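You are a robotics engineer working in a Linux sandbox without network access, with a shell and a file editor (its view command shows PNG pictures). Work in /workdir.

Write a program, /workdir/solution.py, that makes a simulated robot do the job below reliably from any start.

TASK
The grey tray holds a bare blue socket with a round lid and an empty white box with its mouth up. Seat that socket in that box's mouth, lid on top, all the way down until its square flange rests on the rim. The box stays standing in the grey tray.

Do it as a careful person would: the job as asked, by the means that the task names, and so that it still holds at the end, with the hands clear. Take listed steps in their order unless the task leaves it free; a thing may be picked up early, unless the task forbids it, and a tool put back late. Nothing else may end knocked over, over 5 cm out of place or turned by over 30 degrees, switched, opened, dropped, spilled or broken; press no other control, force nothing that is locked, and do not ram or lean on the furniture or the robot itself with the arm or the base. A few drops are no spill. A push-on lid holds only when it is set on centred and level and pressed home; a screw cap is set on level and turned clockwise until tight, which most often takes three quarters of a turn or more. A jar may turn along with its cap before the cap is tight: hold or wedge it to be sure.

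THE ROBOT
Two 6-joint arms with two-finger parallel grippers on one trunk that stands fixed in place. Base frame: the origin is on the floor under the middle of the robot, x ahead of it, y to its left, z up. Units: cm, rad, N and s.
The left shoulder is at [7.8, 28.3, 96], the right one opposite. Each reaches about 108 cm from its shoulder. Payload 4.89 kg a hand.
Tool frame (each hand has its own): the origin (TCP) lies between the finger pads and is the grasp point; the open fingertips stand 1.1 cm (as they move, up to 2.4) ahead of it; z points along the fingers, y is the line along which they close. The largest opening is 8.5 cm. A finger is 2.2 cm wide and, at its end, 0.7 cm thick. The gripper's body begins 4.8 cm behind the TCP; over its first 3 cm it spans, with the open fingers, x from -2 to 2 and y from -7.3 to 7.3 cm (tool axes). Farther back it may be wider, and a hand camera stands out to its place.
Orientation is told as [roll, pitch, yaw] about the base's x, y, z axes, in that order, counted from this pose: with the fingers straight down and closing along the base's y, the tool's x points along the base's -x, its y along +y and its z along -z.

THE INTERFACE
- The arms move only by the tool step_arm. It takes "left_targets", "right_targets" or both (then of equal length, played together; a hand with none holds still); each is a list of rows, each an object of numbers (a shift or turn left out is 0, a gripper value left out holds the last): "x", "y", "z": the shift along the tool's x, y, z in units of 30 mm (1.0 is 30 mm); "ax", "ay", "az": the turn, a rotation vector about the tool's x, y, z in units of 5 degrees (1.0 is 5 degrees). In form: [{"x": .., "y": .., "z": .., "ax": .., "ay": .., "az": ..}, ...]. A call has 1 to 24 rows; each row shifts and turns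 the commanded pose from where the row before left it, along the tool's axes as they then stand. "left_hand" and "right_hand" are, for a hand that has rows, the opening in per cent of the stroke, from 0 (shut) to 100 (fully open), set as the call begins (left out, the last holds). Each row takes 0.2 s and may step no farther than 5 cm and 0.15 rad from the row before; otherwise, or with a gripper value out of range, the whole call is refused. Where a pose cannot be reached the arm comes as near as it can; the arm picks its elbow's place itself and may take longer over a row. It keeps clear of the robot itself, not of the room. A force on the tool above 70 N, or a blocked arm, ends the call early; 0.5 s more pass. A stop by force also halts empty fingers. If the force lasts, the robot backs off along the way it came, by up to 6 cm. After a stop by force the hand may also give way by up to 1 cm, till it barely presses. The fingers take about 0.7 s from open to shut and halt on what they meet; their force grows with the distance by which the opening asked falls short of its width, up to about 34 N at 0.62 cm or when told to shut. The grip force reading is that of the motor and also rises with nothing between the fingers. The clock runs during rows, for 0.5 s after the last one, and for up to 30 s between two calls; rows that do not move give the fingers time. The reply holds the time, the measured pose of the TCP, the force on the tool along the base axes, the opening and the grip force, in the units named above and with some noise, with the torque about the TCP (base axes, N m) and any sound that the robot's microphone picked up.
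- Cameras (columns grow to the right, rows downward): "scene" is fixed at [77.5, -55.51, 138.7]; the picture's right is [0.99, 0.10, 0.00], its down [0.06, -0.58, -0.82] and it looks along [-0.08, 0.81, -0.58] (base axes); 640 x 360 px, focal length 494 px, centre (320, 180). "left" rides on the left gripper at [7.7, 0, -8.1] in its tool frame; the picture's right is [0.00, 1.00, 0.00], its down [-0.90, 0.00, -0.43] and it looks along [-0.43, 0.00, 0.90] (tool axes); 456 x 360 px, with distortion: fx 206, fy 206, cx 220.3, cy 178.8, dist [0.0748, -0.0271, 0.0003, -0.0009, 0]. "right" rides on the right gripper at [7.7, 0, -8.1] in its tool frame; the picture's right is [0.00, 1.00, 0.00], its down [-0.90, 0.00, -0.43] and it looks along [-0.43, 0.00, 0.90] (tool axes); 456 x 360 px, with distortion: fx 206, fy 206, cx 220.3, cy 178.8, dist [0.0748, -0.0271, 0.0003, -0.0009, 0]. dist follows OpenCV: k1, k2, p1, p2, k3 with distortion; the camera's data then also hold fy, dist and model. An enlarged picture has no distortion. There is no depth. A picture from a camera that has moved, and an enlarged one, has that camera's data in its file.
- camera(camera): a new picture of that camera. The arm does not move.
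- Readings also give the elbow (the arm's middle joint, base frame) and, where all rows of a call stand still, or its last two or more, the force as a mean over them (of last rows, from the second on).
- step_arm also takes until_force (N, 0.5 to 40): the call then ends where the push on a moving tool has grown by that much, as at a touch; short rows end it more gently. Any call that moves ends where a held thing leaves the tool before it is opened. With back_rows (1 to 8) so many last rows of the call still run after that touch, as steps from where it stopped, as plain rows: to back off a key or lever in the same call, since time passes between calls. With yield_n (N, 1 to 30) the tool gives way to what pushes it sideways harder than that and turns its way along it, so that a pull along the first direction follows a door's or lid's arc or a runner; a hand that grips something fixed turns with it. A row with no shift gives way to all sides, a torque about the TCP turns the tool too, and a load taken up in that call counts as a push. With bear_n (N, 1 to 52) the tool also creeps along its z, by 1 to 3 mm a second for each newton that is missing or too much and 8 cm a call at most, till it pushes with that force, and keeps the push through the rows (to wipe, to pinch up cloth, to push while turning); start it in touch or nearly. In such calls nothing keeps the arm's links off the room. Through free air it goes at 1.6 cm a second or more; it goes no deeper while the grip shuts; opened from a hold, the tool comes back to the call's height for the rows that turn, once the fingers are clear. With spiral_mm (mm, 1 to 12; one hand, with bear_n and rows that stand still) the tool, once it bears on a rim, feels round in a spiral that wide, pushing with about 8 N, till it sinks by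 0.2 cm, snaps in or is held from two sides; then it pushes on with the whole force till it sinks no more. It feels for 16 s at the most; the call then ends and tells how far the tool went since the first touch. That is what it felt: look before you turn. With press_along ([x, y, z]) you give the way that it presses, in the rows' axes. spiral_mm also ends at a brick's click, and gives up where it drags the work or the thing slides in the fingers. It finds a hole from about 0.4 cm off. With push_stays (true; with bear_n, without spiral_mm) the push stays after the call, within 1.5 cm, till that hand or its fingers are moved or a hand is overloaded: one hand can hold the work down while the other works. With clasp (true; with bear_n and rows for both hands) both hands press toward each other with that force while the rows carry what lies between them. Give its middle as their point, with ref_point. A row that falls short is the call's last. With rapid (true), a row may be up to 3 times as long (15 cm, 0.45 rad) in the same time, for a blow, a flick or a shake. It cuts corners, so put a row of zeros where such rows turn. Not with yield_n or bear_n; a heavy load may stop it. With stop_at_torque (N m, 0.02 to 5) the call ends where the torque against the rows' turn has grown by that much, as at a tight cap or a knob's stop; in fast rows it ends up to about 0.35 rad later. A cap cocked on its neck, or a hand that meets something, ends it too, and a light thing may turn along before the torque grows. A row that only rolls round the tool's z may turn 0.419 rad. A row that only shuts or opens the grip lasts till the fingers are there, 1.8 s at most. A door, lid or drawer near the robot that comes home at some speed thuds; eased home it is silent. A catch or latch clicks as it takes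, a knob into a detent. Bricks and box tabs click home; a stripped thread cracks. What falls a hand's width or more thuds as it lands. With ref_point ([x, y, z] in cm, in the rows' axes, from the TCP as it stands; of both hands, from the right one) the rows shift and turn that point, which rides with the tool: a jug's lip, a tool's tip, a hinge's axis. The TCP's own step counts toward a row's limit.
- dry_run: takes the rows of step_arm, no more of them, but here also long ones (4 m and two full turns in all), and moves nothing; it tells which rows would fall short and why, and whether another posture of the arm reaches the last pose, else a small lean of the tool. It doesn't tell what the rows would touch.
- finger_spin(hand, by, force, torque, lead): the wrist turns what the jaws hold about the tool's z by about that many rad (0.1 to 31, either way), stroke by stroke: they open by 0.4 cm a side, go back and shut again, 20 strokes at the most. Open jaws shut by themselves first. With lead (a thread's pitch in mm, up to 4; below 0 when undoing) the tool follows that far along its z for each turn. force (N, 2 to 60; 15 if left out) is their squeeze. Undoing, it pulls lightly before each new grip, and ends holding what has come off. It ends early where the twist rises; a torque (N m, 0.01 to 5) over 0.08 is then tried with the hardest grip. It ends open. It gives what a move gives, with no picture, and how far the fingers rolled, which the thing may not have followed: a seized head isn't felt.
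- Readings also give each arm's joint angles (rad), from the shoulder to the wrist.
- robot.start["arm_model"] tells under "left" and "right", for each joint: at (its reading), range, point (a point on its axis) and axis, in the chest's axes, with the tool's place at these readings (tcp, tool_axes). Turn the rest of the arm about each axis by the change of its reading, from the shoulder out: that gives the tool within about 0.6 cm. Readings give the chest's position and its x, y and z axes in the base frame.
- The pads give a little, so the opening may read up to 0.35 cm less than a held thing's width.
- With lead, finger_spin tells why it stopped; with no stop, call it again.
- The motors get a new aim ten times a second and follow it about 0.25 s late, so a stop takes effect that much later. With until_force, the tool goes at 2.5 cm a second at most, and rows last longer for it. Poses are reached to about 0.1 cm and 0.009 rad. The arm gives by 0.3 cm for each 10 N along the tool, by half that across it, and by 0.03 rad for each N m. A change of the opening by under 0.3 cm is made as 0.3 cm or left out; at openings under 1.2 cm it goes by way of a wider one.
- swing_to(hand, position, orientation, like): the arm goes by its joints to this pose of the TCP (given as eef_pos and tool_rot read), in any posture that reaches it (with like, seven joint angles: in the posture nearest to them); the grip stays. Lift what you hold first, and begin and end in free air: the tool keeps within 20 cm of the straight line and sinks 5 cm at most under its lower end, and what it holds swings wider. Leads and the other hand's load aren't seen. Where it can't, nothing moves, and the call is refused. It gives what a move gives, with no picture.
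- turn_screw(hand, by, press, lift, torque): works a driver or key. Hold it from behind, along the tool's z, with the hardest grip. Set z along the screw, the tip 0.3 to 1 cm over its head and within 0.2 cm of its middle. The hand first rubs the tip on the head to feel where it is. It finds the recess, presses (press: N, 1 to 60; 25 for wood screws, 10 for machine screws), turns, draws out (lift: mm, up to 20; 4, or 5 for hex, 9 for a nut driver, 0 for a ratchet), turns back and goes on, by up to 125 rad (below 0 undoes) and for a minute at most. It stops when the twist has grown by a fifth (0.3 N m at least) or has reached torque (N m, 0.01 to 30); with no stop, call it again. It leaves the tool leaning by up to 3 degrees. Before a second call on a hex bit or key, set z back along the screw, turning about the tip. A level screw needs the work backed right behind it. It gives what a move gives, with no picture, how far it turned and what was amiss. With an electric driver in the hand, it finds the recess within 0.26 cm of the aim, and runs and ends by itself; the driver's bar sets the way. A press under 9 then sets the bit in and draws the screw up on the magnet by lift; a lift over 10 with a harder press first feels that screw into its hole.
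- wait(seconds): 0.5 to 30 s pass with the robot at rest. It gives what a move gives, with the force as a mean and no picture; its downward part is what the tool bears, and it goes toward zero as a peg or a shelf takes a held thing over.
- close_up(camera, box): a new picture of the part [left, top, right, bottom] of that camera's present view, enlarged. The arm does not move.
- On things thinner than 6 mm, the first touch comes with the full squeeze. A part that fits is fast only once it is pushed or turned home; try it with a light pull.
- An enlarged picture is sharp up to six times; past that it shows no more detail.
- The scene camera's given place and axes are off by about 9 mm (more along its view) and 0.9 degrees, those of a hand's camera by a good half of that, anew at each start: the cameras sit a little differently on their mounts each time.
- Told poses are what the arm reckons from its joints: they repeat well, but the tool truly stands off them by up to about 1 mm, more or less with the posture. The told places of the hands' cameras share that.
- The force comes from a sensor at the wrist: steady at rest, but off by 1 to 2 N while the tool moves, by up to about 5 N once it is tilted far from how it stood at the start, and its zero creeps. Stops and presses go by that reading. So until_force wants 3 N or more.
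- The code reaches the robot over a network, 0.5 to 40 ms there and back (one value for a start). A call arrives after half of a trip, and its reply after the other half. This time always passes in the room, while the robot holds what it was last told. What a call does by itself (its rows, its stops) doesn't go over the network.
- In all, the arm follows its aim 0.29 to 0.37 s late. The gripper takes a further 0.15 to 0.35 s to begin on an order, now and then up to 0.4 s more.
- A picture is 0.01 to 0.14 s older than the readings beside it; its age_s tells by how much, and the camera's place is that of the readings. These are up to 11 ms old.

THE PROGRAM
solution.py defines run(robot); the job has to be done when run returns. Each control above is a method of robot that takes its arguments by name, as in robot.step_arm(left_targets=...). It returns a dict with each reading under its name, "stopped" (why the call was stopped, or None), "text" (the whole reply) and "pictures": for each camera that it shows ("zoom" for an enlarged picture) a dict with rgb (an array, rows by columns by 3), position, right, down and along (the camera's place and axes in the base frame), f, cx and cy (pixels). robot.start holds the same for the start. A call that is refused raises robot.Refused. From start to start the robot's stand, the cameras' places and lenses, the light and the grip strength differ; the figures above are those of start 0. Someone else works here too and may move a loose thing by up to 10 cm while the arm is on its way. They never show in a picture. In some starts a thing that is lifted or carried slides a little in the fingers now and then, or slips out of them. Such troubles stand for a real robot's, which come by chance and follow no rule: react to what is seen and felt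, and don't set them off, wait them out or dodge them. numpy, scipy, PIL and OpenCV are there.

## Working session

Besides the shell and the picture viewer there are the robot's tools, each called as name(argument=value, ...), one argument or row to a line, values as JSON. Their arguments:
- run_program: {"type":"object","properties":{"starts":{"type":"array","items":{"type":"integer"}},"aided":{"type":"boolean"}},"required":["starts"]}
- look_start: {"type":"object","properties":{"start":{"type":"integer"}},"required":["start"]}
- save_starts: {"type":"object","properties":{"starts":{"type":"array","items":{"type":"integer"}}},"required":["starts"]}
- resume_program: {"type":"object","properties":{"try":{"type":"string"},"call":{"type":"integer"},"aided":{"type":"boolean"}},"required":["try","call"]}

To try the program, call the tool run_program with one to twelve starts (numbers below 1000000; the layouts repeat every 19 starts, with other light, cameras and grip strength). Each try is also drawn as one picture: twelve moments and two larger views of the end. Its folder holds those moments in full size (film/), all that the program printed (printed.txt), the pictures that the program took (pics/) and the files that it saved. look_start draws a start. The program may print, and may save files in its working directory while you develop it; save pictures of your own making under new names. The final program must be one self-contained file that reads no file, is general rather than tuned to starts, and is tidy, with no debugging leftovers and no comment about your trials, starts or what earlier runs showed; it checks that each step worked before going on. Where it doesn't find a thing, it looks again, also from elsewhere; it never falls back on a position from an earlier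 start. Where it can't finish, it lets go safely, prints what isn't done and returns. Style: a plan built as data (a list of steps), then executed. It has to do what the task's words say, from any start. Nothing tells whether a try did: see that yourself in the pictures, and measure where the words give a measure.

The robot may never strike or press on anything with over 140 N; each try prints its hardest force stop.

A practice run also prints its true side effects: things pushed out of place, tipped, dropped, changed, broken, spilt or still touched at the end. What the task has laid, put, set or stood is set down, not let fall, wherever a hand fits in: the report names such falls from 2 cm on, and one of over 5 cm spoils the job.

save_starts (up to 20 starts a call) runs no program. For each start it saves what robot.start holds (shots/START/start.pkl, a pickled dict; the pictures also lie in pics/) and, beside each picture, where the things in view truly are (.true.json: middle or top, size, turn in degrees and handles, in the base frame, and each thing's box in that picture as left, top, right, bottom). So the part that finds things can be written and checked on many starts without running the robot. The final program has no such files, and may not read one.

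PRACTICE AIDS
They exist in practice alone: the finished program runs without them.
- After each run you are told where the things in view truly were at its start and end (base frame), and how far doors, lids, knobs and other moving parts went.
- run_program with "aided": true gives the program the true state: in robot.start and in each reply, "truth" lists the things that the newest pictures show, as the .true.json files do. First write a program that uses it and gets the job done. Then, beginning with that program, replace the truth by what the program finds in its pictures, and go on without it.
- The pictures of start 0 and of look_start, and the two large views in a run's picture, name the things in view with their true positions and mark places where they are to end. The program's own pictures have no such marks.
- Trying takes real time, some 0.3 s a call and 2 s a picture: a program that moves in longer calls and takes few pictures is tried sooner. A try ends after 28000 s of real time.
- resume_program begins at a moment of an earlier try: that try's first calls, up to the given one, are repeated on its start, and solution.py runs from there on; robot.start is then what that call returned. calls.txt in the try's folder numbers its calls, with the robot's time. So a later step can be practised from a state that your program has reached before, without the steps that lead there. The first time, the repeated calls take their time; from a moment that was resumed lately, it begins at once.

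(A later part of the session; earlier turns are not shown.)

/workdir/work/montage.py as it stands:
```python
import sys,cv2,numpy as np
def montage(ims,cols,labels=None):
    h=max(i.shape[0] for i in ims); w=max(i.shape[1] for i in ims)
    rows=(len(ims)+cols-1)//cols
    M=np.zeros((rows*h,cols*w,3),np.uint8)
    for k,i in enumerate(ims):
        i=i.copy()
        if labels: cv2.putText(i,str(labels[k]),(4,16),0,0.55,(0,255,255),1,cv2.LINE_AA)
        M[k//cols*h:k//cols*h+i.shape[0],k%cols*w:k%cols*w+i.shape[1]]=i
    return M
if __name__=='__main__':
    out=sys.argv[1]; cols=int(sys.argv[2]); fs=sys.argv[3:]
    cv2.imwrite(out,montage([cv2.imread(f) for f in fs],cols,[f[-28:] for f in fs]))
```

run_program(
  starts=[47,48,50,53,54,55,56,57],
)

```text
start 47: the program ran to its end; ended at 108 s after 71 calls; force stops 0; side effects: none; picture: runs/014_start47/film.png
truly, at the start (base frame, cm): lidded socket middle [98.1, -6.6, 80.1], turned -90.0 degrees; socket box mouth top [98.0, 5.4, 80.1], turned -90.0 degrees
truly, at the end (base frame, cm): lidded socket middle [97.9, 5.2, 81.9], turned 90.0 degrees; socket box mouth top [98.0, 5.4, 80.1], turned -90.0 degrees
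truly, parts that move: socket lid turns from 0 (shut) to 115 (open) degrees: -0 at the start, -0 to -0 on the way, -0 at the end; gasket carton front flap turns from -90 (shut) to 8 (open) degrees: 8 at the start, 8 to 8 on the way, 8 at the end; gasket carton right flap turns from -90 (shut) to 0 (open) degrees: 0 at the start, 0 to 0 on the way, 0 at the end; socket lid turns from 0 (shut) to 115 (open) degrees: -0 at the start, -0 to -0 on the way, -0 at the end; socket lid turns from 0 (shut) to 115 (open) degrees: -0 at the start, -0 to -0 on the way, -0 at the end; socket lid turns from 0 (shut) to 115 (open) degrees: -0 at the start, -0 to -0 on the way, -0 at the end; socket lid turns from 0 (shut) to 115 (open) degrees: -0 at the start, -0 to -0 on the way, -0 at the end; socket lid turns from 0 (shut) to 115 (open) degrees: -0 at the start, -0 to -0 on the way, -0 at the end
approach the socket: the socket is no longer where it was
lift the socket: (dropped on purpose)
The socket is seated in the box.

start 48: the program ran to its end; ended at 193 s after 202 calls; force stops 0; side effects: none; picture: runs/014_start48/film.png
truly, at the start (base frame, cm): lidded socket middle [98.1, -6.6, 80.1], turned -90.0 degrees; socket box mouth top [98.0, 5.4, 80.1], turned -90.0 degrees
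truly, at the end (base frame, cm): lidded socket middle [100.2, -0.7, 80.4], turned -63.0 degrees; socket box mouth top [98.0, 5.4, 80.1], turned -90.0 degrees; cable gland middle [91.1, 7.2, 79.2], turned 125.0 degrees; socket box middle [98.0, 5.4, 80.4], turned -90.0 degrees; grey parts tray middle [95.0, -0.6, 78.7], turned -90.0 degrees; socket lid middle [100.7, -2.2, 81.0], turned to -0.0 degrees (shut 0.0, open 115.0); cross-head screwdriver middle [107.0, 23.4, 79.2], turned -96.0 degrees
truly, parts that move: socket lid turns from 0 (shut) to 115 (open) degrees: -0 at the start, -0 to -0 on the way, -0 at the end; gasket carton front flap turns from -90 (shut) to 8 (open) degrees: 8 at the start, 8 to 8 on the way, 8 at the end; gasket carton right flap turns from -90 (shut) to 0 (open) degrees: 0 at the start, 0 to 0 on the way, 0 at the end; socket lid turns from 0 (shut) to 115 (open) degrees: -0 at the start, -0 to -0 on the way, -0 at the end; socket lid turns from 0 (shut) to 115 (open) degrees: -0 at the start, -0 to -0 on the way, -0 at the end; socket lid turns from 0 (shut) to 115 (open) degrees: -0 at the start, -0 to -0 on the way, -0 at the end; socket lid turns from 0 (shut) to 115 (open) degrees: -0 at the start, -0 to -0 on the way, -0 at the end; gasket carton back flap turns from -90 (shut) to 0 (open) degrees: -1.6 at the start, -1.6 to -1.6 on the way, -1.6 at the end
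approach the socket: the socket is no longer where it was
lift the socket: (dropped on purpose)
choose a grip: neither hand can take the socket as it lies
choose a grip: neither hand can take the socket as it lies
choose a grip: neither hand can take the socket as it lies
choose a grip: neither hand can take the socket as it lies
choose a grip: neither hand can take the socket as it lies
choose a grip: neither hand can take the socket as it lies
choose a grip: neither hand can take the socket as it lies
choose a grip: neither hand can take the socket as it lies
choose a grip: neither hand can take the socket as it lies
choose a grip: neither hand can take the socket as it lies
choose a grip: neither hand can take the socket as it lies
choose a grip: neither hand can take the socket as it lies
choose a grip: neither hand can take the socket as it lies
choose a grip: neither hand can take the socket as it lies
choose a grip: neither hand can take the socket as it lies
choose a grip: neither hand can take the socket as it lies
choose a grip: neither hand can take the socket as it lies
choose a grip: neither hand can take the socket as it lies
choose a grip: neither hand can take the socket as it lies
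Not done: choose a grip, approach the socket, reach round the socket, grip the socket, lift the socket, check the box, carry the socket, lower the socket, let go, check the seat, withdraw the hand.

start 50: the program ran to its end; ended at 525 s after 366 calls; force stops 0; side effects: none; picture: runs/014_start50/film.png
truly, at the start (base frame, cm): lidded socket middle [98.1, -6.6, 80.1], turned -90.0 degrees; socket box mouth top [98.0, 5.4, 80.1], turned -90.0 degrees; socket lid middle [97.9, -6.6, 81.8], turned to -0.0 degrees (shut 0.0, open 115.0); grey parts tray middle [95.0, -0.6, 78.7], turned -90.0 degrees; cable gland middle [91.1, 7.2, 79.2], turned 125.0 degrees
truly, at the end (base frame, cm): lidded socket middle [85.5, -22.8, 79.8], turned -60.0 degrees; socket box mouth top [98.0, 5.4, 80.1], turned -90.0 degrees; socket lid middle [85.3, -22.9, 81.5], turned to -0.0 degrees (shut 0.0, open 115.0); cable gland middle [91.1, 7.2, 79.2], turned 125.0 degrees; grey parts tray middle [95.0, -0.6, 78.7], turned -90.0 degrees; socket box middle [98.0, 5.4, 80.4], turned -90.0 degrees
truly, parts that move: socket lid turns from 0 (shut) to 115 (open) degrees: -0 at the start, -0 to -0 on the way, -0 at the end; gasket carton front flap turns from -90 (shut) to 8 (open) degrees: 8 at the start, 8 to 8 on the way, 8 at the end; gasket carton right flap turns from -90 (shut) to 0 (open) degrees: 0 at the start, 0 to 0 on the way, 0 at the end; socket lid turns from 0 (shut) to 115 (open) degrees: -0 at the start, -0 to -0 on the way, -0 at the end; socket lid turns from 0 (shut) to 115 (open) degrees: -0 at the start, -0 to -0 on the way, -0 at the end; socket lid turns from 0 (shut) to 115 (open) degrees: -0 at the start, -0 to -0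 on the way, -0 at the end; socket lid turns from 0 (shut) to 115 (open) degrees: -0 at the start, -0 to -0 on the way, -0 at the end; gasket carton back flap turns from -90 (shut) to 0 (open) degrees: -1.6 at the start, -1.6 to -1.6 on the way, -1.6 at the end
approach the socket: the socket is no longer where it was
lift the socket: (dropped on purpose)
check the seat: the socket is not seated yet
find the box: no empty box is seen in the tray
find the box: no empty box is seen in the tray
find the box: no empty box is seen in the tray
find the box: no empty box is seen in the tray
find the box: no empty box is seen in the tray
find the box: no empty box is seen in the tray
find the box: no empty box is seen in the tray
find the box: no empty box is seen in the tray
find the box: no empty box is seen in the tray
find the box: no empty box is seen in the tray
find the box: no empty box is seen in the tray
find the box: no empty box is seen in the tray
find the box: no empty box is seen in the tray
find the box: no empty box is seen in the tray
find the box: no empty box is seen in the tray
find the box: no empty box is seen in the tray
find the box: no empty box is seen in the tray
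find the box: no empty box is seen in the tray
Not done: find the box, choose a grip, approach the socket, reach round the socket, grip the socket, lift the socket, check the box, carry the socket, lower the socket, let go, check the seat, withdraw the hand.

start 53: the program ran to its end; ended at 527 s after 358 calls; force stops 0; side effects: none; picture: runs/014_start53/film.png
truly, at the start (base frame, cm): lidded socket middle [98.1, -6.6, 80.1], turned -90.0 degrees; socket box mouth top [98.0, 5.4, 80.1], turned -90.0 degrees; socket lid middle [97.9, -6.6, 81.8], turned to -0.0 degrees (shut 0.0, open 115.0)
truly, at the end (base frame, cm): lidded socket middle [85.4, -23.1, 80.2], turned -165.0 degrees; socket box mouth top [98.0, 5.4, 80.1], turned -90.0 degrees; socket lid middle [85.0, -21.5, 80.6], turned to -0.0 degrees (shut 0.0, open 115.0); cable gland middle [91.1, 7.2, 79.2], turned 125.0 degrees; grey parts tray middle [95.0, -0.6, 78.7], turned -90.0 degrees; socket box middle [98.0, 5.4, 80.4], turned -90.0 degrees
truly, parts that move: socket lid turns from 0 (shut) to 115 (open) degrees: -0 at the start, -0 to -0 on the way, -0 at the end; gasket carton front flap turns from -90 (shut) to 8 (open) degrees: 8 at the start, 8 to 8 on the way, 8 at the end; gasket carton right flap turns from -90 (shut) to 0 (open) degrees: 0 at the start, 0 to 0 on the way, 0 at the end; socket lid turns from 0 (shut) to 115 (open) degrees: -0 at the start, -0 to -0 on the way, -0 at the end; socket lid turns from 0 (shut) to 115 (open) degrees: -0 at the start, -0 to -0 on the way, -0 at the end; socket lid turns from 0 (shut) to 115 (open) degrees: -0 at the start, -0 to -0 on the way, -0 at the end; socket lid turns from 0 (shut) to 115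 (open) degrees: -0 at the start, -0 to -0 on the way, -0 at the end; gasket carton back flap turns from -90 (shut) to 0 (open) degrees: -1.6 at the start, -1.6 to -1.6 on the way, -1.6 at the end
approach the socket: the socket is no longer where it was
lift the socket: (dropped on purpose)
check the seat: the socket is not seated yet
find the box: no empty box is seen in the tray
find the box: no empty box is seen in the tray
find the box: no empty box is seen in the tray
find the box: no empty box is seen in the tray
find the box: no empty box is seen in the tray
find the box: no empty box is seen in the tray
find the box: no empty box is seen in the tray
find the box: no empty box is seen in the tray
find the box: no empty box is seen in the tray
find the box: no empty box is seen in the tray
find the box: no empty box is seen in the tray
find the box: no empty box is seen in the tray
find the box: no empty box is seen in the tray
find the box: no empty box is seen in the tray
find the box: no empty box is seen in the tray
find the box: no empty box is seen in the tray
find the box: no empty box is seen in the tray
find the box: no empty box is seen in the tray
Not done: find the box, choose a grip, approach the socket, reach round the socket, grip the socket, lift the socket, check the box, carry the socket, lower the socket, let go, check the seat, withdraw the hand.

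start 54: the program ran to its end; ended at 85 s after 71 calls; force stops 0; side effects: none; picture: runs/014_start54/film.png
truly, at the start (base frame, cm): lidded socket middle [98.1, -6.6, 80.1], turned -90.0 degrees; socket box mouth top [98.0, 5.4, 80.1], turned -90.0 degrees
truly, at the end (base frame, cm): lidded socket middle [98.4, 5.5, 81.9], turned -89.0 degrees; socket box mouth top [98.2, 5.5, 80.1], turned -89.0 degrees
truly, parts that move: socket lid turns from 0 (shut) to 115 (open) degrees: -0 at the start, -0 to -0 on the way, -0 at the end; gasket carton front flap turns from -90 (shut) to 8 (open) degrees: 8 at the start, 8 to 8 on the way, 8 at the end; gasket carton right flap turns from -90 (shut) to 0 (open) degrees: 0 at the start, 0 to 0 on the way, 0 at the end; socket lid turns from 0 (shut) to 115 (open) degrees: -0 at the start, -0 to -0 on the way, -0 at the end; socket lid turns from 0 (shut) to 115 (open) degrees: -0 at the start, -0 to -0 on the way, -0 at the end; socket lid turns from 0 (shut) to 115 (open) degrees: -0 at the start, -0 to -0 on the way, -0 at the end; socket lid turns from 0 (shut) to 115 (open) degrees: -0 at the start, -0 to -0 on the way, -0 at the end; gasket carton back flap turns from -90 (shut) to 0 (open) degrees: -1.6 at the start, -1.6 to -1.6 on the way, -1.6 at the end
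approach the socket: the socket is no longer where it was
lift the socket: (dropped on purpose)
The socket is seated in the box.

start 55: the program ran to its end; ended at 532 s after 358 calls; force stops 0; side effects: none; picture: runs/014_start55/film.png
truly, at the start (base frame, cm): lidded socket middle [98.1, -6.6, 80.1], turned -90.0 degrees; socket box mouth top [98.0, 5.4, 80.1], turned -90.0 degrees; cable gland middle [91.1, 7.2, 79.2], turned 125.0 degrees
truly, at the end (base frame, cm): lidded socket middle [84.6, -21.9, 80.0], turned -30.0 degrees; socket box mouth top [98.0, 5.4, 80.1], turned -90.0 degrees; socket lid middle [85.3, -20.6, 80.9], turned to -0.0 degrees (shut 0.0, open 115.0); cable gland middle [91.1, 7.2, 79.2], turned 125.0 degrees; grey parts tray middle [95.0, -0.6, 78.7], turned -90.0 degrees; socket box middle [98.0, 5.4, 80.4], turned -90.0 degrees
truly, parts that move: socket lid turns from 0 (shut) to 115 (open) degrees: -0 at the start, -0 to -0 on the way, -0 at the end; gasket carton front flap turns from -90 (shut) to 8 (open) degrees: 8 at the start, 8 to 8 on the way, 8 at the end; gasket carton right flap turns from -90 (shut) to 0 (open) degrees: 0 at the start, 0 to 0 on the way, 0 at the end; socket lid turns from 0 (shut) to 115 (open) degrees: -0 at the start, -0 to -0 on the way, -0 at the end; socket lid turns from 0 (shut) to 115 (open) degrees: -0 at the start, -0 to -0 on the way, -0 at the end; socket lid turns from 0 (shut) to 115 (open) degrees: -0 at the start, -0 to -0 on the way, -0 at the end; socket lid turns from 0 (shut) to 115 (open) degrees: -0 at the start, -0 to -0 on the way, -0 at the end; socket lid turns from 0 (shut) to 115 (open) degrees: -0 at the start, -0 to -0 on the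 way, -0 at the end
lift the socket: (dropped on purpose)
check the seat: the socket is not seated yet
find the box: no empty box is seen in the tray
find the box: no empty box is seen in the tray
find the box: no empty box is seen in the tray
find the box: no empty box is seen in the tray
find the box: no empty box is seen in the tray
find the box: no empty box is seen in the tray
find the box: no empty box is seen in the tray
find the box: no empty box is seen in the tray
find the box: no empty box is seen in the tray
find the box: no empty box is seen in the tray
find the box: no empty box is seen in the tray
find the box: no empty box is seen in the tray
find the box: no empty box is seen in the tray
find the box: no empty box is seen in the tray
find the box: no empty box is seen in the tray
find the box: no empty box is seen in the tray
find the box: no empty box is seen in the tray
find the box: no empty box is seen in the tray
find the box: no empty box is seen in the tray
Not done: find the box, choose a grip, approach the socket, reach round the socket, grip the socket, lift the socket, check the box, carry the socket, lower the socket, let go, check the seat, withdraw the hand.

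start 56: the program ran to its end; ended at 161 s after 102 calls; force stops 0; side effects: box was pushed out of place; picture: runs/014_start56/film.png
truly, at the start (base frame, cm): lidded socket middle [98.1, -6.6, 80.1], turned -90.0 degrees; socket box mouth top [98.0, 5.4, 80.1], turned -90.0 degrees
truly, at the end (base frame, cm): lidded socket middle [98.7, 5.2, 81.9], turned -122.0 degrees; socket box mouth top [98.6, 5.3, 80.1], turned -122.0 degrees
truly, parts that move: socket lid turns from 0 (shut) to 115 (open) degrees: -0 at the start, -0 to -0 on the way, -0 at the end; gasket carton right flap turns from -90 (shut) to 0 (open) degrees: 0 at the start, 0 to 0 on the way, 0 at the end; gasket carton front flap turns from -90 (shut) to 8 (open) degrees: 8 at the start, 8 to 8 on the way, 8 at the end; socket lid turns from 0 (shut) to 115 (open) degrees: -0 at the start, -0 to -0 on the way, -0 at the end; socket lid turns from 0 (shut) to 115 (open) degrees: -0 at the start, -0 to -0 on the way, -0 at the end; socket lid turns from 0 (shut) to 115 (open) degrees: -0 at the start, -0 to -0 on the way, -0 at the end; socket lid turns from 0 (shut) to 115 (open) degrees: -0 at the start, -0 to -0 on the way, -0 at the end; gasket carton back flap turns from -90 (shut) to 0 (open) degrees: -1.6 at the start, -1.6 to -1.6 on the way, -1.6 at the end
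approach the socket: the socket is no longer where it was
lift the socket: (dropped on purpose)
find the socket: the right hand's move ended early (stopped in row 3 (right hand): the held thing left the tool; the commanded pose is now the measured one)
check the seat: the socket is not seated yet
The socket is seated in the box.

start 57: the program ran to its end; ended at 99 s after 75 calls; force stops 0; side effects: none; picture: runs/014_start57/film.png
truly, at the start (base frame, cm): lidded socket middle [93.1, -1.6, 80.1], turned -90.0 degrees; socket box mouth top [93.0, 10.4, 80.1], turned -90.0 degrees; cable gland middle [86.1, 12.2, 79.2], turned 125.0 degrees; lidded socket middle [104.9, 42.9, 80.5], turned -105.0 degrees; socket lid middle [105.1, 41.2, 80.5], turned to -0.0 degrees (shut 0.0, open 115.0); socket with one screw standing middle [105.0, 44.5, 80.5], turned -100.0 degrees; cross-head screwdriver middle [102.0, 28.4, 79.2], turned -96.0 degrees; socket box middle [93.0, 10.4, 80.4], turned -90.0 degrees
truly, at the end (base frame, cm): lidded socket middle [92.9, 10.4, 81.9], turned 90.0 degrees; socket box mouth top [93.0, 10.4, 80.1], turned -90.0 degrees
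truly, parts that move: socket lid turns from 0 (shut) to 115 (open) degrees: -0 at the start, -0 to -0 on the way, -0 at the end; socket lid turns from 0 (shut) to 115 (open) degrees: -0 at the start, -0 to -0 on the way, -0 at the end; gasket carton right flap turns from -90 (shut) to 0 (open) degrees: 0 at the start, 0 to 0 on the way, 0 at the end; socket lid turns from 0 (shut) to 115 (open) degrees: -0 at the start, -0 to -0 on the way, -0 at the end; gasket carton front flap turns from -90 (shut) to 8 (open) degrees: 8 at the start, 8 to 8 on the way, 8 at the end; socket lid turns from 0 (shut) to 115 (open) degrees: -0 at the start, -0 to -0 on the way, -0 at the end; socket lid turns from 0 (shut) to 115 (open) degrees: -0 at the start, -0 to -0 on the way, -0 at the end; socket lid turns from 0 (shut) to 115 (open) degrees: -0 at the start, -0 to -0 on the way, -0 at the end
approach the socket: the socket is no longer where it was
lift the socket: (dropped on purpose)
The socket is seated in the box.
```

```bash
cd /workdir; sed -n '/dropped on purpose/,$p' runs/014_start56/trace.txt | cut -c1-220 | head -90; echo; sed -n '/dropped on purpose/,$p' runs/014_start48/trace.txt | cut -c1-200 | head -22
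```

```text
!! lift the socket: (dropped on purpose)
   36 wait right 0 {} t 50.2 [96.2, 4.55, 88.83] w 0.0 F [-0.3, 0.8, 5.0] 
   37 step_arm right 5 {} t 51.3 [94.59, 3.56, 91.81] w 0.0 F [0.2, 0.6, 0.8] stopped in row 3 (right hand): the held thing left the tool; the commanded pose is now the measured one
== find the socket (0.0s) S [97.69 -0.91 85.31] yaw 10.2 tilt 0.8 B [98.    5.37 82.46] yaw -0.0 tilt 0.0
!! find the socket: the right hand's move ended early (stopped in row 3 (right hand): the held thing left the tool; the commanded pose is now the measured one)
   38 wait right 0 {} t 52.8 [94.58, 3.55, 91.81] w 0.0 F [-0.1, 0.7, 0.5] 
   39 step_arm right 4 {'right_hand': 100.0} t 55.3 [94.58, 3.56, 91.81] w 8.49 F [0.2, 0.7, 0.4] 
   40 swing_to right 0 {} t 62.1 [84.74, 5.25, 92.62] w 8.49 F [-0.1, 0.6, 0.7] 
   41 wait right 0 {} t 63.1 [84.74, 5.24, 92.62] w 8.49 F [0.1, 0.5, 0.7] 
   42 camera {'camera': 'right'} 
   43 close_up {'camera': 'right', 'box': [141, 77, 245, 159]} 
      fit 0.55 [105.69   5.21  75.44] yaw -74.9 tilt 40.4
      fit 0.86 [98.3   5.07 84.08] yaw -4.9 tilt 53.1
      fit 0.90 [98.43  5.06 84.07] yaw -32.4 tilt 48.5
      best 0.90
== find the socket (1.7s) S [98.43  5.06 84.07] yaw -32.4 tilt 48.5 B [98.    5.37 82.46] yaw -0.0 tilt 0.0
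== find the box (0.1s) S [98.43  5.06 84.07] yaw -32.4 tilt 48.5 B [98.    5.37 82.46] yaw -0.0 tilt 0.0
   44 swing_to right 0 {} t 66.1 [76.51, 9.09, 106.29] w 8.49 F [0.1, 0.1, 0.5] 
   45 wait right 0 {} t 67.1 [76.53, 9.08, 106.26] w 8.49 F [0.3, -0.1, 0.1] 
   46 camera {'camera': 'right'} 
== choose a grip (1.1s) S [98.43  5.06 84.07] yaw -32.4 tilt 48.5 B [98.    5.37 82.46] yaw -0.0 tilt 0.0
   transfer left 5.15 6.15 cost 2.0 to [80.46 15.72 80.62] yaw -90.0 tilt 67.0 [array([  2.06,  -0.1 , 104.18]), array([ 13.51,  -1.42, 106.59])] z [ 0.3  -0.3  -0.91] [-0.   -0.05 -1.  ]
   47 swing_to right 0 {} t 71.6 [51.95, -42.0, 107.99] w 8.49 F [-0.6, -0.1, 0.8] 
   48 wait right 0 {} t 72.6 [51.97, -41.99, 107.99] w 8.49 F [-0.3, -0.1, 0.6] 
   49 swing_to left 0 {} t 75.9 [96.84, 6.76, 92.32] w 8.51 F [-0.2, 0.3, -0.2] 
   50 wait right 0 {} t 76.9 [51.98, -41.98, 107.99] w 8.49 F [0.0, 0.4, 0.8] 
   51 close_up {'camera': 'left', 'box': [46, 85, 394, 360]} 
      outline 0.99 [96.13  7.35 92.24] yaw 163.5 tilt 155.4
   52 step_arm left 4 {'left_hand': 72.3529411764706} t 80.6 [96.81, 6.66, 92.27] w 6.12 F [-0.4, 0.0, 0.0] 
   53 step_arm left 4 {} t 82.1 [96.79, 6.65, 88.96] w 6.12 F [-0.3, -0.7, 0.9] 
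   54 close_up {'camera': 'left', 'box': [155, 131, 296, 242]} 
      fit 0.87 [98.49  5.11 83.99] yaw -33.1 tilt 49.3
      fit 0.87 [98.49  5.11 83.99] yaw -33.1 tilt 49.3
      best 0.87
== approach the socket (1.2s) S [98.49  5.11 83.99] yaw -33.1 tilt 49.3 B [98.    5.37 82.46] yaw -0.0 tilt 0.0
   55 step_arm left 3 {} t 83.9 [97.0, 6.77, 88.86] w 6.12 F [-0.4, -0.5, 0.5] 
   56 step_arm left 9 {'until_force': 8} t 86.4 [97.98, 5.69, 85.71] w 6.12 F [0.0, -0.2, 0.4] 
== reach round the socket (0.0s) S [98.49  5.11 83.99] yaw -33.1 tilt 49.3 B [98.    5.37 82.46] yaw -0.0 tilt 0.0
   57 step_arm left 4 {'left_hand': 0.0} t 88.3 [97.98, 5.7, 85.72] w 4.99 F [0.2, -0.5, 2.9] 
== grip the socket (0.0s) S [98.49  5.11 83.99] yaw -33.1 tilt 49.3 B [98.    5.37 82.46] yaw -0.0 tilt 0.0
   58 close_up {'camera': 'left', 'box': [136, 144, 314, 285]} 
      fit 0.71 [98.5   5.16 84.03] yaw -31.7 tilt 49.1
      fit 0.58 [99.53  4.74 83.8 ] yaw -59.3 tilt 40.7
      best 0.71
   59 step_arm left 4 {} t 90.5 [97.94, 5.63, 87.33] w 4.99 F [0.1, 0.0, -0.1] 
   60 close_up {'camera': 'left', 'box': [136, 145, 315, 286]} 
      fit 0.77 [98.48  5.07 85.61] yaw -31.7 tilt 49.2
      fit 0.77 [98.48  5.07 85.61] yaw -31.7 tilt 49.2
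      best 0.77
== lift the socket (1.3s) S [98.48  5.07 85.61] yaw -31.7 tilt 49.2 B [98.    5.37 82.46] yaw -0.0 tilt 0.0
== check the box (0.0s) S [98.48  5.07 85.61] yaw -31.7 tilt 49.2 B [98.    5.37 82.46] yaw -0.0 tilt 0.0
   61 step_arm left 17 {} t 95.2 [80.5, 15.86, 87.13] w 4.99 F [0.4, -0.7, 0.0] 
   62 close_up {'camera': 'left', 'box': [136, 145, 314, 285]} 
      fit 0.91 [80.53 15.76 85.28] yaw -92.2 tilt 66.8
      best 0.91
== carry the socket (0.1s) S [80.53 15.76 85.28] yaw -92.2 tilt 66.8 B [98.    5.37 82.46] yaw -0.0 tilt 0.0
   63 step_arm left 18 {'until_force': 4} t 99.6 [80.49, 15.78, 82.28] w 4.99 F [0.4, -0.6, -0.2] 
   64 step_arm left 2 {'until_force': 4} t 100.8 [80.45, 15.83, 82.2] w 4.99 F [0.8, -0.5, 1.0] stopped in row 2 (left hand): the force on the tool changed by as much as was asked; the commanded pose now lies on the row'
   65 close_up {'camera': 'left', 'box': [137, 145, 316, 286]} 
      fit 0.85 [80.49 15.68 80.33] yaw -90.2 tilt 66.9
      fit 0.85 [80.49 15.68 80.34] yaw -90.3 tilt 66.9
      best 0.85
== lower the socket (0.6s) S [80.49 15.68 80.33] yaw -90.2 tilt 66.9 B [98.    5.37 82.46] yaw -0.0 tilt 0.0
   66 step_arm left 4 {'left_hand': 72.3529411764706} t 103.5 [80.45, 15.83, 82.2] w 6.21 F [0.7, -0.4, 0.4] 
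   67 step_arm left 8 {} t 105.8 [80.45, 16.03, 92.25] w 6.21 F [0.2, -0.4, -0.3] 
== let go (0.0s) S [80.49 15.68 80.33] yaw -90.2 tilt 66.9 B [98.    5.37 82.46] yaw -0.0 tilt 0.0
   68 swing_to left 0 {} t 108.0 [71.07, 12.22, 92.37] w 6.21 F [0.9, 1.5, 1.0] 
   69 wait right 0 {} t 109.0 [51.98, -41.99, 107.99] w 8.49 F [-0.2, 0.6, 0.9] 
   70 step_arm left 4 {'left_hand': 100.0} t 111.1 [71.07, 12.23, 92.37] w 8.49 F [0.8, 0.7, 0.9] 
   71 camera {'camera': 'left'} 
   72 close_up {'camera': 'left', 'box': [167, 118, 283, 210]} 
      fit 0.61 [83.82 16.   73.99] yaw 174.3 tilt 24.8
      fit 0.97 [80.52 15.61 80.31] yaw -90.3 tilt 66.4
      best 0.97
== check the seat (1.0s) S [80.52 15.61 80.31] yaw -90.3 tilt 66.4 B [98.    5.37 82.46] yaw -0.0 tilt 0.0
!! check the seat: the socket is not seated yet
   73 close_up {'camera': 'left', 'box': [307, 36, 382, 94]} 
      outline 1.00 [98.69  5.24 82.46] yaw -32.3 tilt 0.0
== find the box (0.4s) S [80.52 15.61 80.31] yaw -90.3 tilt 66.4 B [98.69  5.24 82.46] yaw -32.3 tilt 0.0
== choose a grip (0.0s) S [80.52 15.61 80.31] yaw -90.3 tilt 66.4 B [98.69  5.24 82.46] yaw -32.3 tilt 0.0
   transfer left 4.4 5.4 cost 0.3 to [98.69  5.24 82.46] yaw -32.3 tilt 0.0 [array([  7.53,   1.83, 106.67]), array([ 8.24,  2.79, 94.39])] z [-0.07  0.32 -0.95] [ 0.59 -0.45 -0.67]
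   74 swing_to left 0 {} t 118.3 [80.83, 12.34, 92.23] w 8.49 F [1.3, -0.1, 0.2] 
   75 wait right 0 {} t 119.3 [51.98, -41.98, 107.99] w 8.49 F [-0.2, 0.2, 0.9] 
   76 step_arm left 4 {'left_hand': 63.529411764705884} t 121.4 [80.83, 12.35, 92.25] w 5.41 F [1.1, -0.1, 0.3] 
   77 step_arm left 6 {} t 123.3 [80.74, 12.38, 85.52] w 5.41 F [0.8, -0.5, 1.0] 
   78 close_up {'camera': 'left', 'box': [158, 147, 288, 250]} 
      fit 0.95 [80.44 15.66 80.3 ] yaw -89.9 tilt 66.5
      best 0.95
== approach the socket (0.1s) S [80.44 15.66 80.3 ] yaw -89.9 tilt 66.5 B [98.69  5.24 82.46] yaw -32.3 tilt 0.0
   79 step_arm left 3 {} t 124.7 [80.74, 12.38, 85.52] w 5.41 F [0.7, 0.0, 1.1] 

!! lift the socket: (dropped on purpose)
   36 wait right 0 {} t 44.0 [94.15, 1.07, 88.09] w 0.0 F [0.8, -3.5, 1.2] 
   37 step_arm right 6 {} t 45.9 [91.13, 0.66, 92.32] w 0.0 F [0.8, -3.0, 0.3] 
   38 step_arm right 4 {'right_hand': 100.0} t 48.1 [91.13, 0.66, 92.32] w 8.53 F [0.7, -2.6, 0.4] 
   39 swing_to right 0 {} t 49.5 [84.27, 2.8, 92.7] w 8.53 F [1.1, -2.5, 0.3] 
   40 wait right 0 {} t 50.5 [84.28, 2.79, 92.69] w 8.53 F [1.5, -2.5, 0.3] 
   41 camera {'camera': 'right'} 
   42 close_up {'camera': 'right', 'box': [180, 78, 283, 159]} 
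      fit 0.50 [111.46  -4.28  66.67] yaw -144.4 tilt 50.2
      fit 0.79 [101.    -1.43  79.61] yaw 26.0 tilt 67.1
      fit 0.68 [103.75  -2.86  77.95] yaw -154.1 tilt 114.5
   43 swing_to right 0 {} t 52.9 [80.35, 3.53, 97.71] w 8.53 F [0.8, -1.7, 0.9] 
   44 wait right 0 {} t 53.9 [80.32, 3.53, 97.72] w 8.53 F [1.3, -1.5, 0.3] 
   45 camera {'camera': 'right'} 
   46 close_up {'camera': 'right', 'box': [188, 86, 271, 152]} 
      fit 0.35 [115.8   -5.29  61.32] yaw -157.1 tilt 54.8
      fit 0.80 [101.01  -1.39  79.56] yaw 26.0 tilt 67.6
      fit 0.67 [103.59  -2.7   78.24] yaw -152.8 tilt 114.5
   47 swing_to right 0 {} t 56.5 [74.5, 4.55, 104.66] w 8.53 F [0.5, -2.0, 0.6] 
   48 wait right 0 {} t 57.5 [74.5, 4.56, 104.68] w 8.53 F [0.6, -2.0, 0.7] 
   49 camera {'camera': 'right'} 
   50 close_up {'camera': 'right', 'box': [194, 91, 261, 144]} 
```

View /workdir/runs/014_start56/film.png

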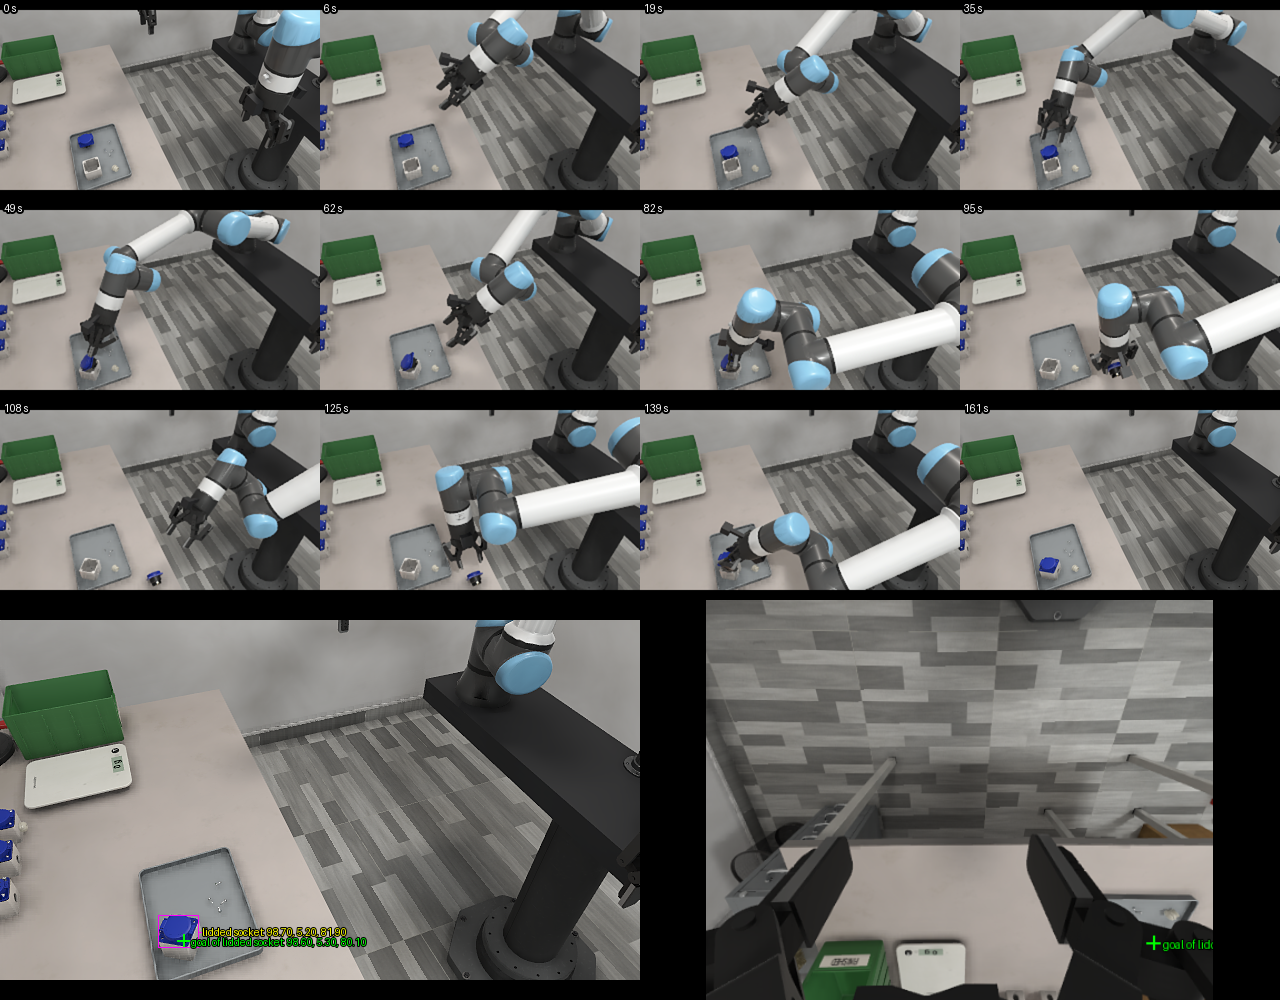

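```bash
cd /workdir; cat work/t_low.py; cat work/t_low2.py; sed -n '/dropped on purpose/,$p' runs/014_start48/trace.txt | grep '==\|best' | cut -c1-150 | head -12
```

```text
import sys,pickle,json; sys.path.insert(0,'work')
from sol import *
from montage import montage
np.set_printoptions(precision=2,suppress=True,linewidth=200)
def pic(f):
    d=json.load(open(f+'.json')); d['rgb']=cv2.imread(f+'.png')[...,::-1]
    return {k:(np.array(v) if isinstance(v,list) else v) for k,v in d.items()}
def draw(P,pose):
    v=P.view; im=np.uint8(np.clip(v.rgb[...,::-1]*1.5,0,255)).copy()
    dr=P.drawn(pose); big=lambda a:cv2.resize(np.uint8(a),None,fx=2,fy=2,interpolation=0)>0
    im[big(dr&~P.blue&1)]=(0,0,255); im[big(P.blue&~dr&1)]=(0,255,0)
    pts,dirs=socket_outline(v,pose); px,n=edge_normals(v,pose,pts,dirs); off,found=find_edges(v.blue,px,n,2)
    vis=v.unscreened(place(pose,pts))
    for p,ok,s in zip(px,found&(abs(off)<1.5),vis):
        if s: cv2.circle(im,tuple(np.int32(p+.5)),1,(0,255,255) if ok else (255,0,255),-1)
    return im
if __name__=='__main__':
    s,log=pickle.load(open('runs/013_start52/log.pkl','rb')); ims=[];lab=[]
    class R: start=s
    arm=Arm(R,'right'); last=s
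    for k,(n,kw,r) in enumerate(log,1):
        if 'time_s' in r: arm.note(r)
        if n=='close_up' and arm.mount is None: arm.mount=camera_mount(View(r['pictures']['zoom']),arm.pose)
        if k in (55,59,69,73,84,97):
            v=arm.view(r['pictures']['zoom'],()); P=Patch(v)
            g={55:(95.57,-6.05,80.58),59:(78.74,-5.42,85.33)}.get(k,(95.7,-6,80.55)); yaw=-15 if k==59 else 14
            pose,q=max((P.fit(frame(turn(deg(yaw)*UP)@l,g)) for l in ON_EDGE),key=lambda f:f[1])
            ims.append(draw(P,pose)); lab.append('%d q%.2f ov%.2f %s'%(k,q,P.overlap(pose),pose[:3,3]))
    cv2.imwrite('work/m.png',montage(ims,3,lab))
from t_low import *
s,log=pickle.load(open('runs/013_start52/log.pkl','rb')); ims=[];lab=[]
class R: start=s
arm=Arm(R,'right')
for k,(n,kw,r) in enumerate(log,1):
    if 'time_s' in r: arm.note(r)
    if n=='close_up' and arm.mount is None: arm.mount=camera_mount(View(r['pictures']['zoom']),arm.pose)
    if k in (69,73):
        v=arm.view(r['pictures']['zoom'],()); P=Patch(v)
        for l in ON_EDGE:
            g=frame(turn(deg(14)*UP)@l,(95.7,-6.04,80.5)); print(k,'ov',P.overlap(g),g[:3,0],place(inv(g),v.eye),P.fit(g)[1])
        g=max((frame(turn(deg(14)*UP)@l,(95.7,-6.04,80.5)) for l in ON_EDGE),key=P.overlap)
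        for reaches in ((),(2,),(12,)):
            p=fit_outline(v,v.blue,socket_outline,g,g,[1]*3+[5]*3,reaches)[0] if reaches else g
            ims.append(draw(P,p)); lab.append('%s %s'%(reaches,p[:3,3]))
cv2.imwrite('work/m.png',montage(ims,3,lab))
      best 0.94
== find the socket (5.1s) S [100.47  -1.1   80.34] yaw 27.2 tilt 67.9 B [97.96  5.43 82.49] yaw 0.0 tilt 0.0
== find the box (0.3s) S [100.47  -1.1   80.34] yaw 27.2 tilt 67.9 B [97.92  5.47 82.48] yaw -0.2 tilt 0.0
== choose a grip (0.8s) S [100.47  -1.1   80.34] yaw 27.2 tilt 67.9 B [97.92  5.47 82.48] yaw -0.2 tilt 0.0
      best 0.95
== find the socket (0.6s) S [100.36  -1.18  80.52] yaw 27.2 tilt 67.7 B [97.92  5.47 82.48] yaw -0.2 tilt 0.0
== find the box (0.2s) S [100.36  -1.18  80.52] yaw 27.2 tilt 67.7 B [97.97  5.44 82.49] yaw -0.1 tilt 0.0
== choose a grip (1.1s) S [100.36  -1.18  80.52] yaw 27.2 tilt 67.7 B [97.97  5.44 82.49] yaw -0.1 tilt 0.0
      best 0.93
== find the socket (0.7s) S [100.37  -1.2   80.51] yaw 27.2 tilt 67.7 B [97.97  5.44 82.49] yaw -0.1 tilt 0.0
== find the box (0.2s) S [100.37  -1.2   80.51] yaw 27.2 tilt 67.7 B [97.98  5.42 82.48] yaw -0.1 tilt 0.0
== choose a grip (1.1s) S [100.37  -1.2   80.51] yaw 27.2 tilt 67.7 B [97.98  5.42 82.48] yaw -0.1 tilt 0.0
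```

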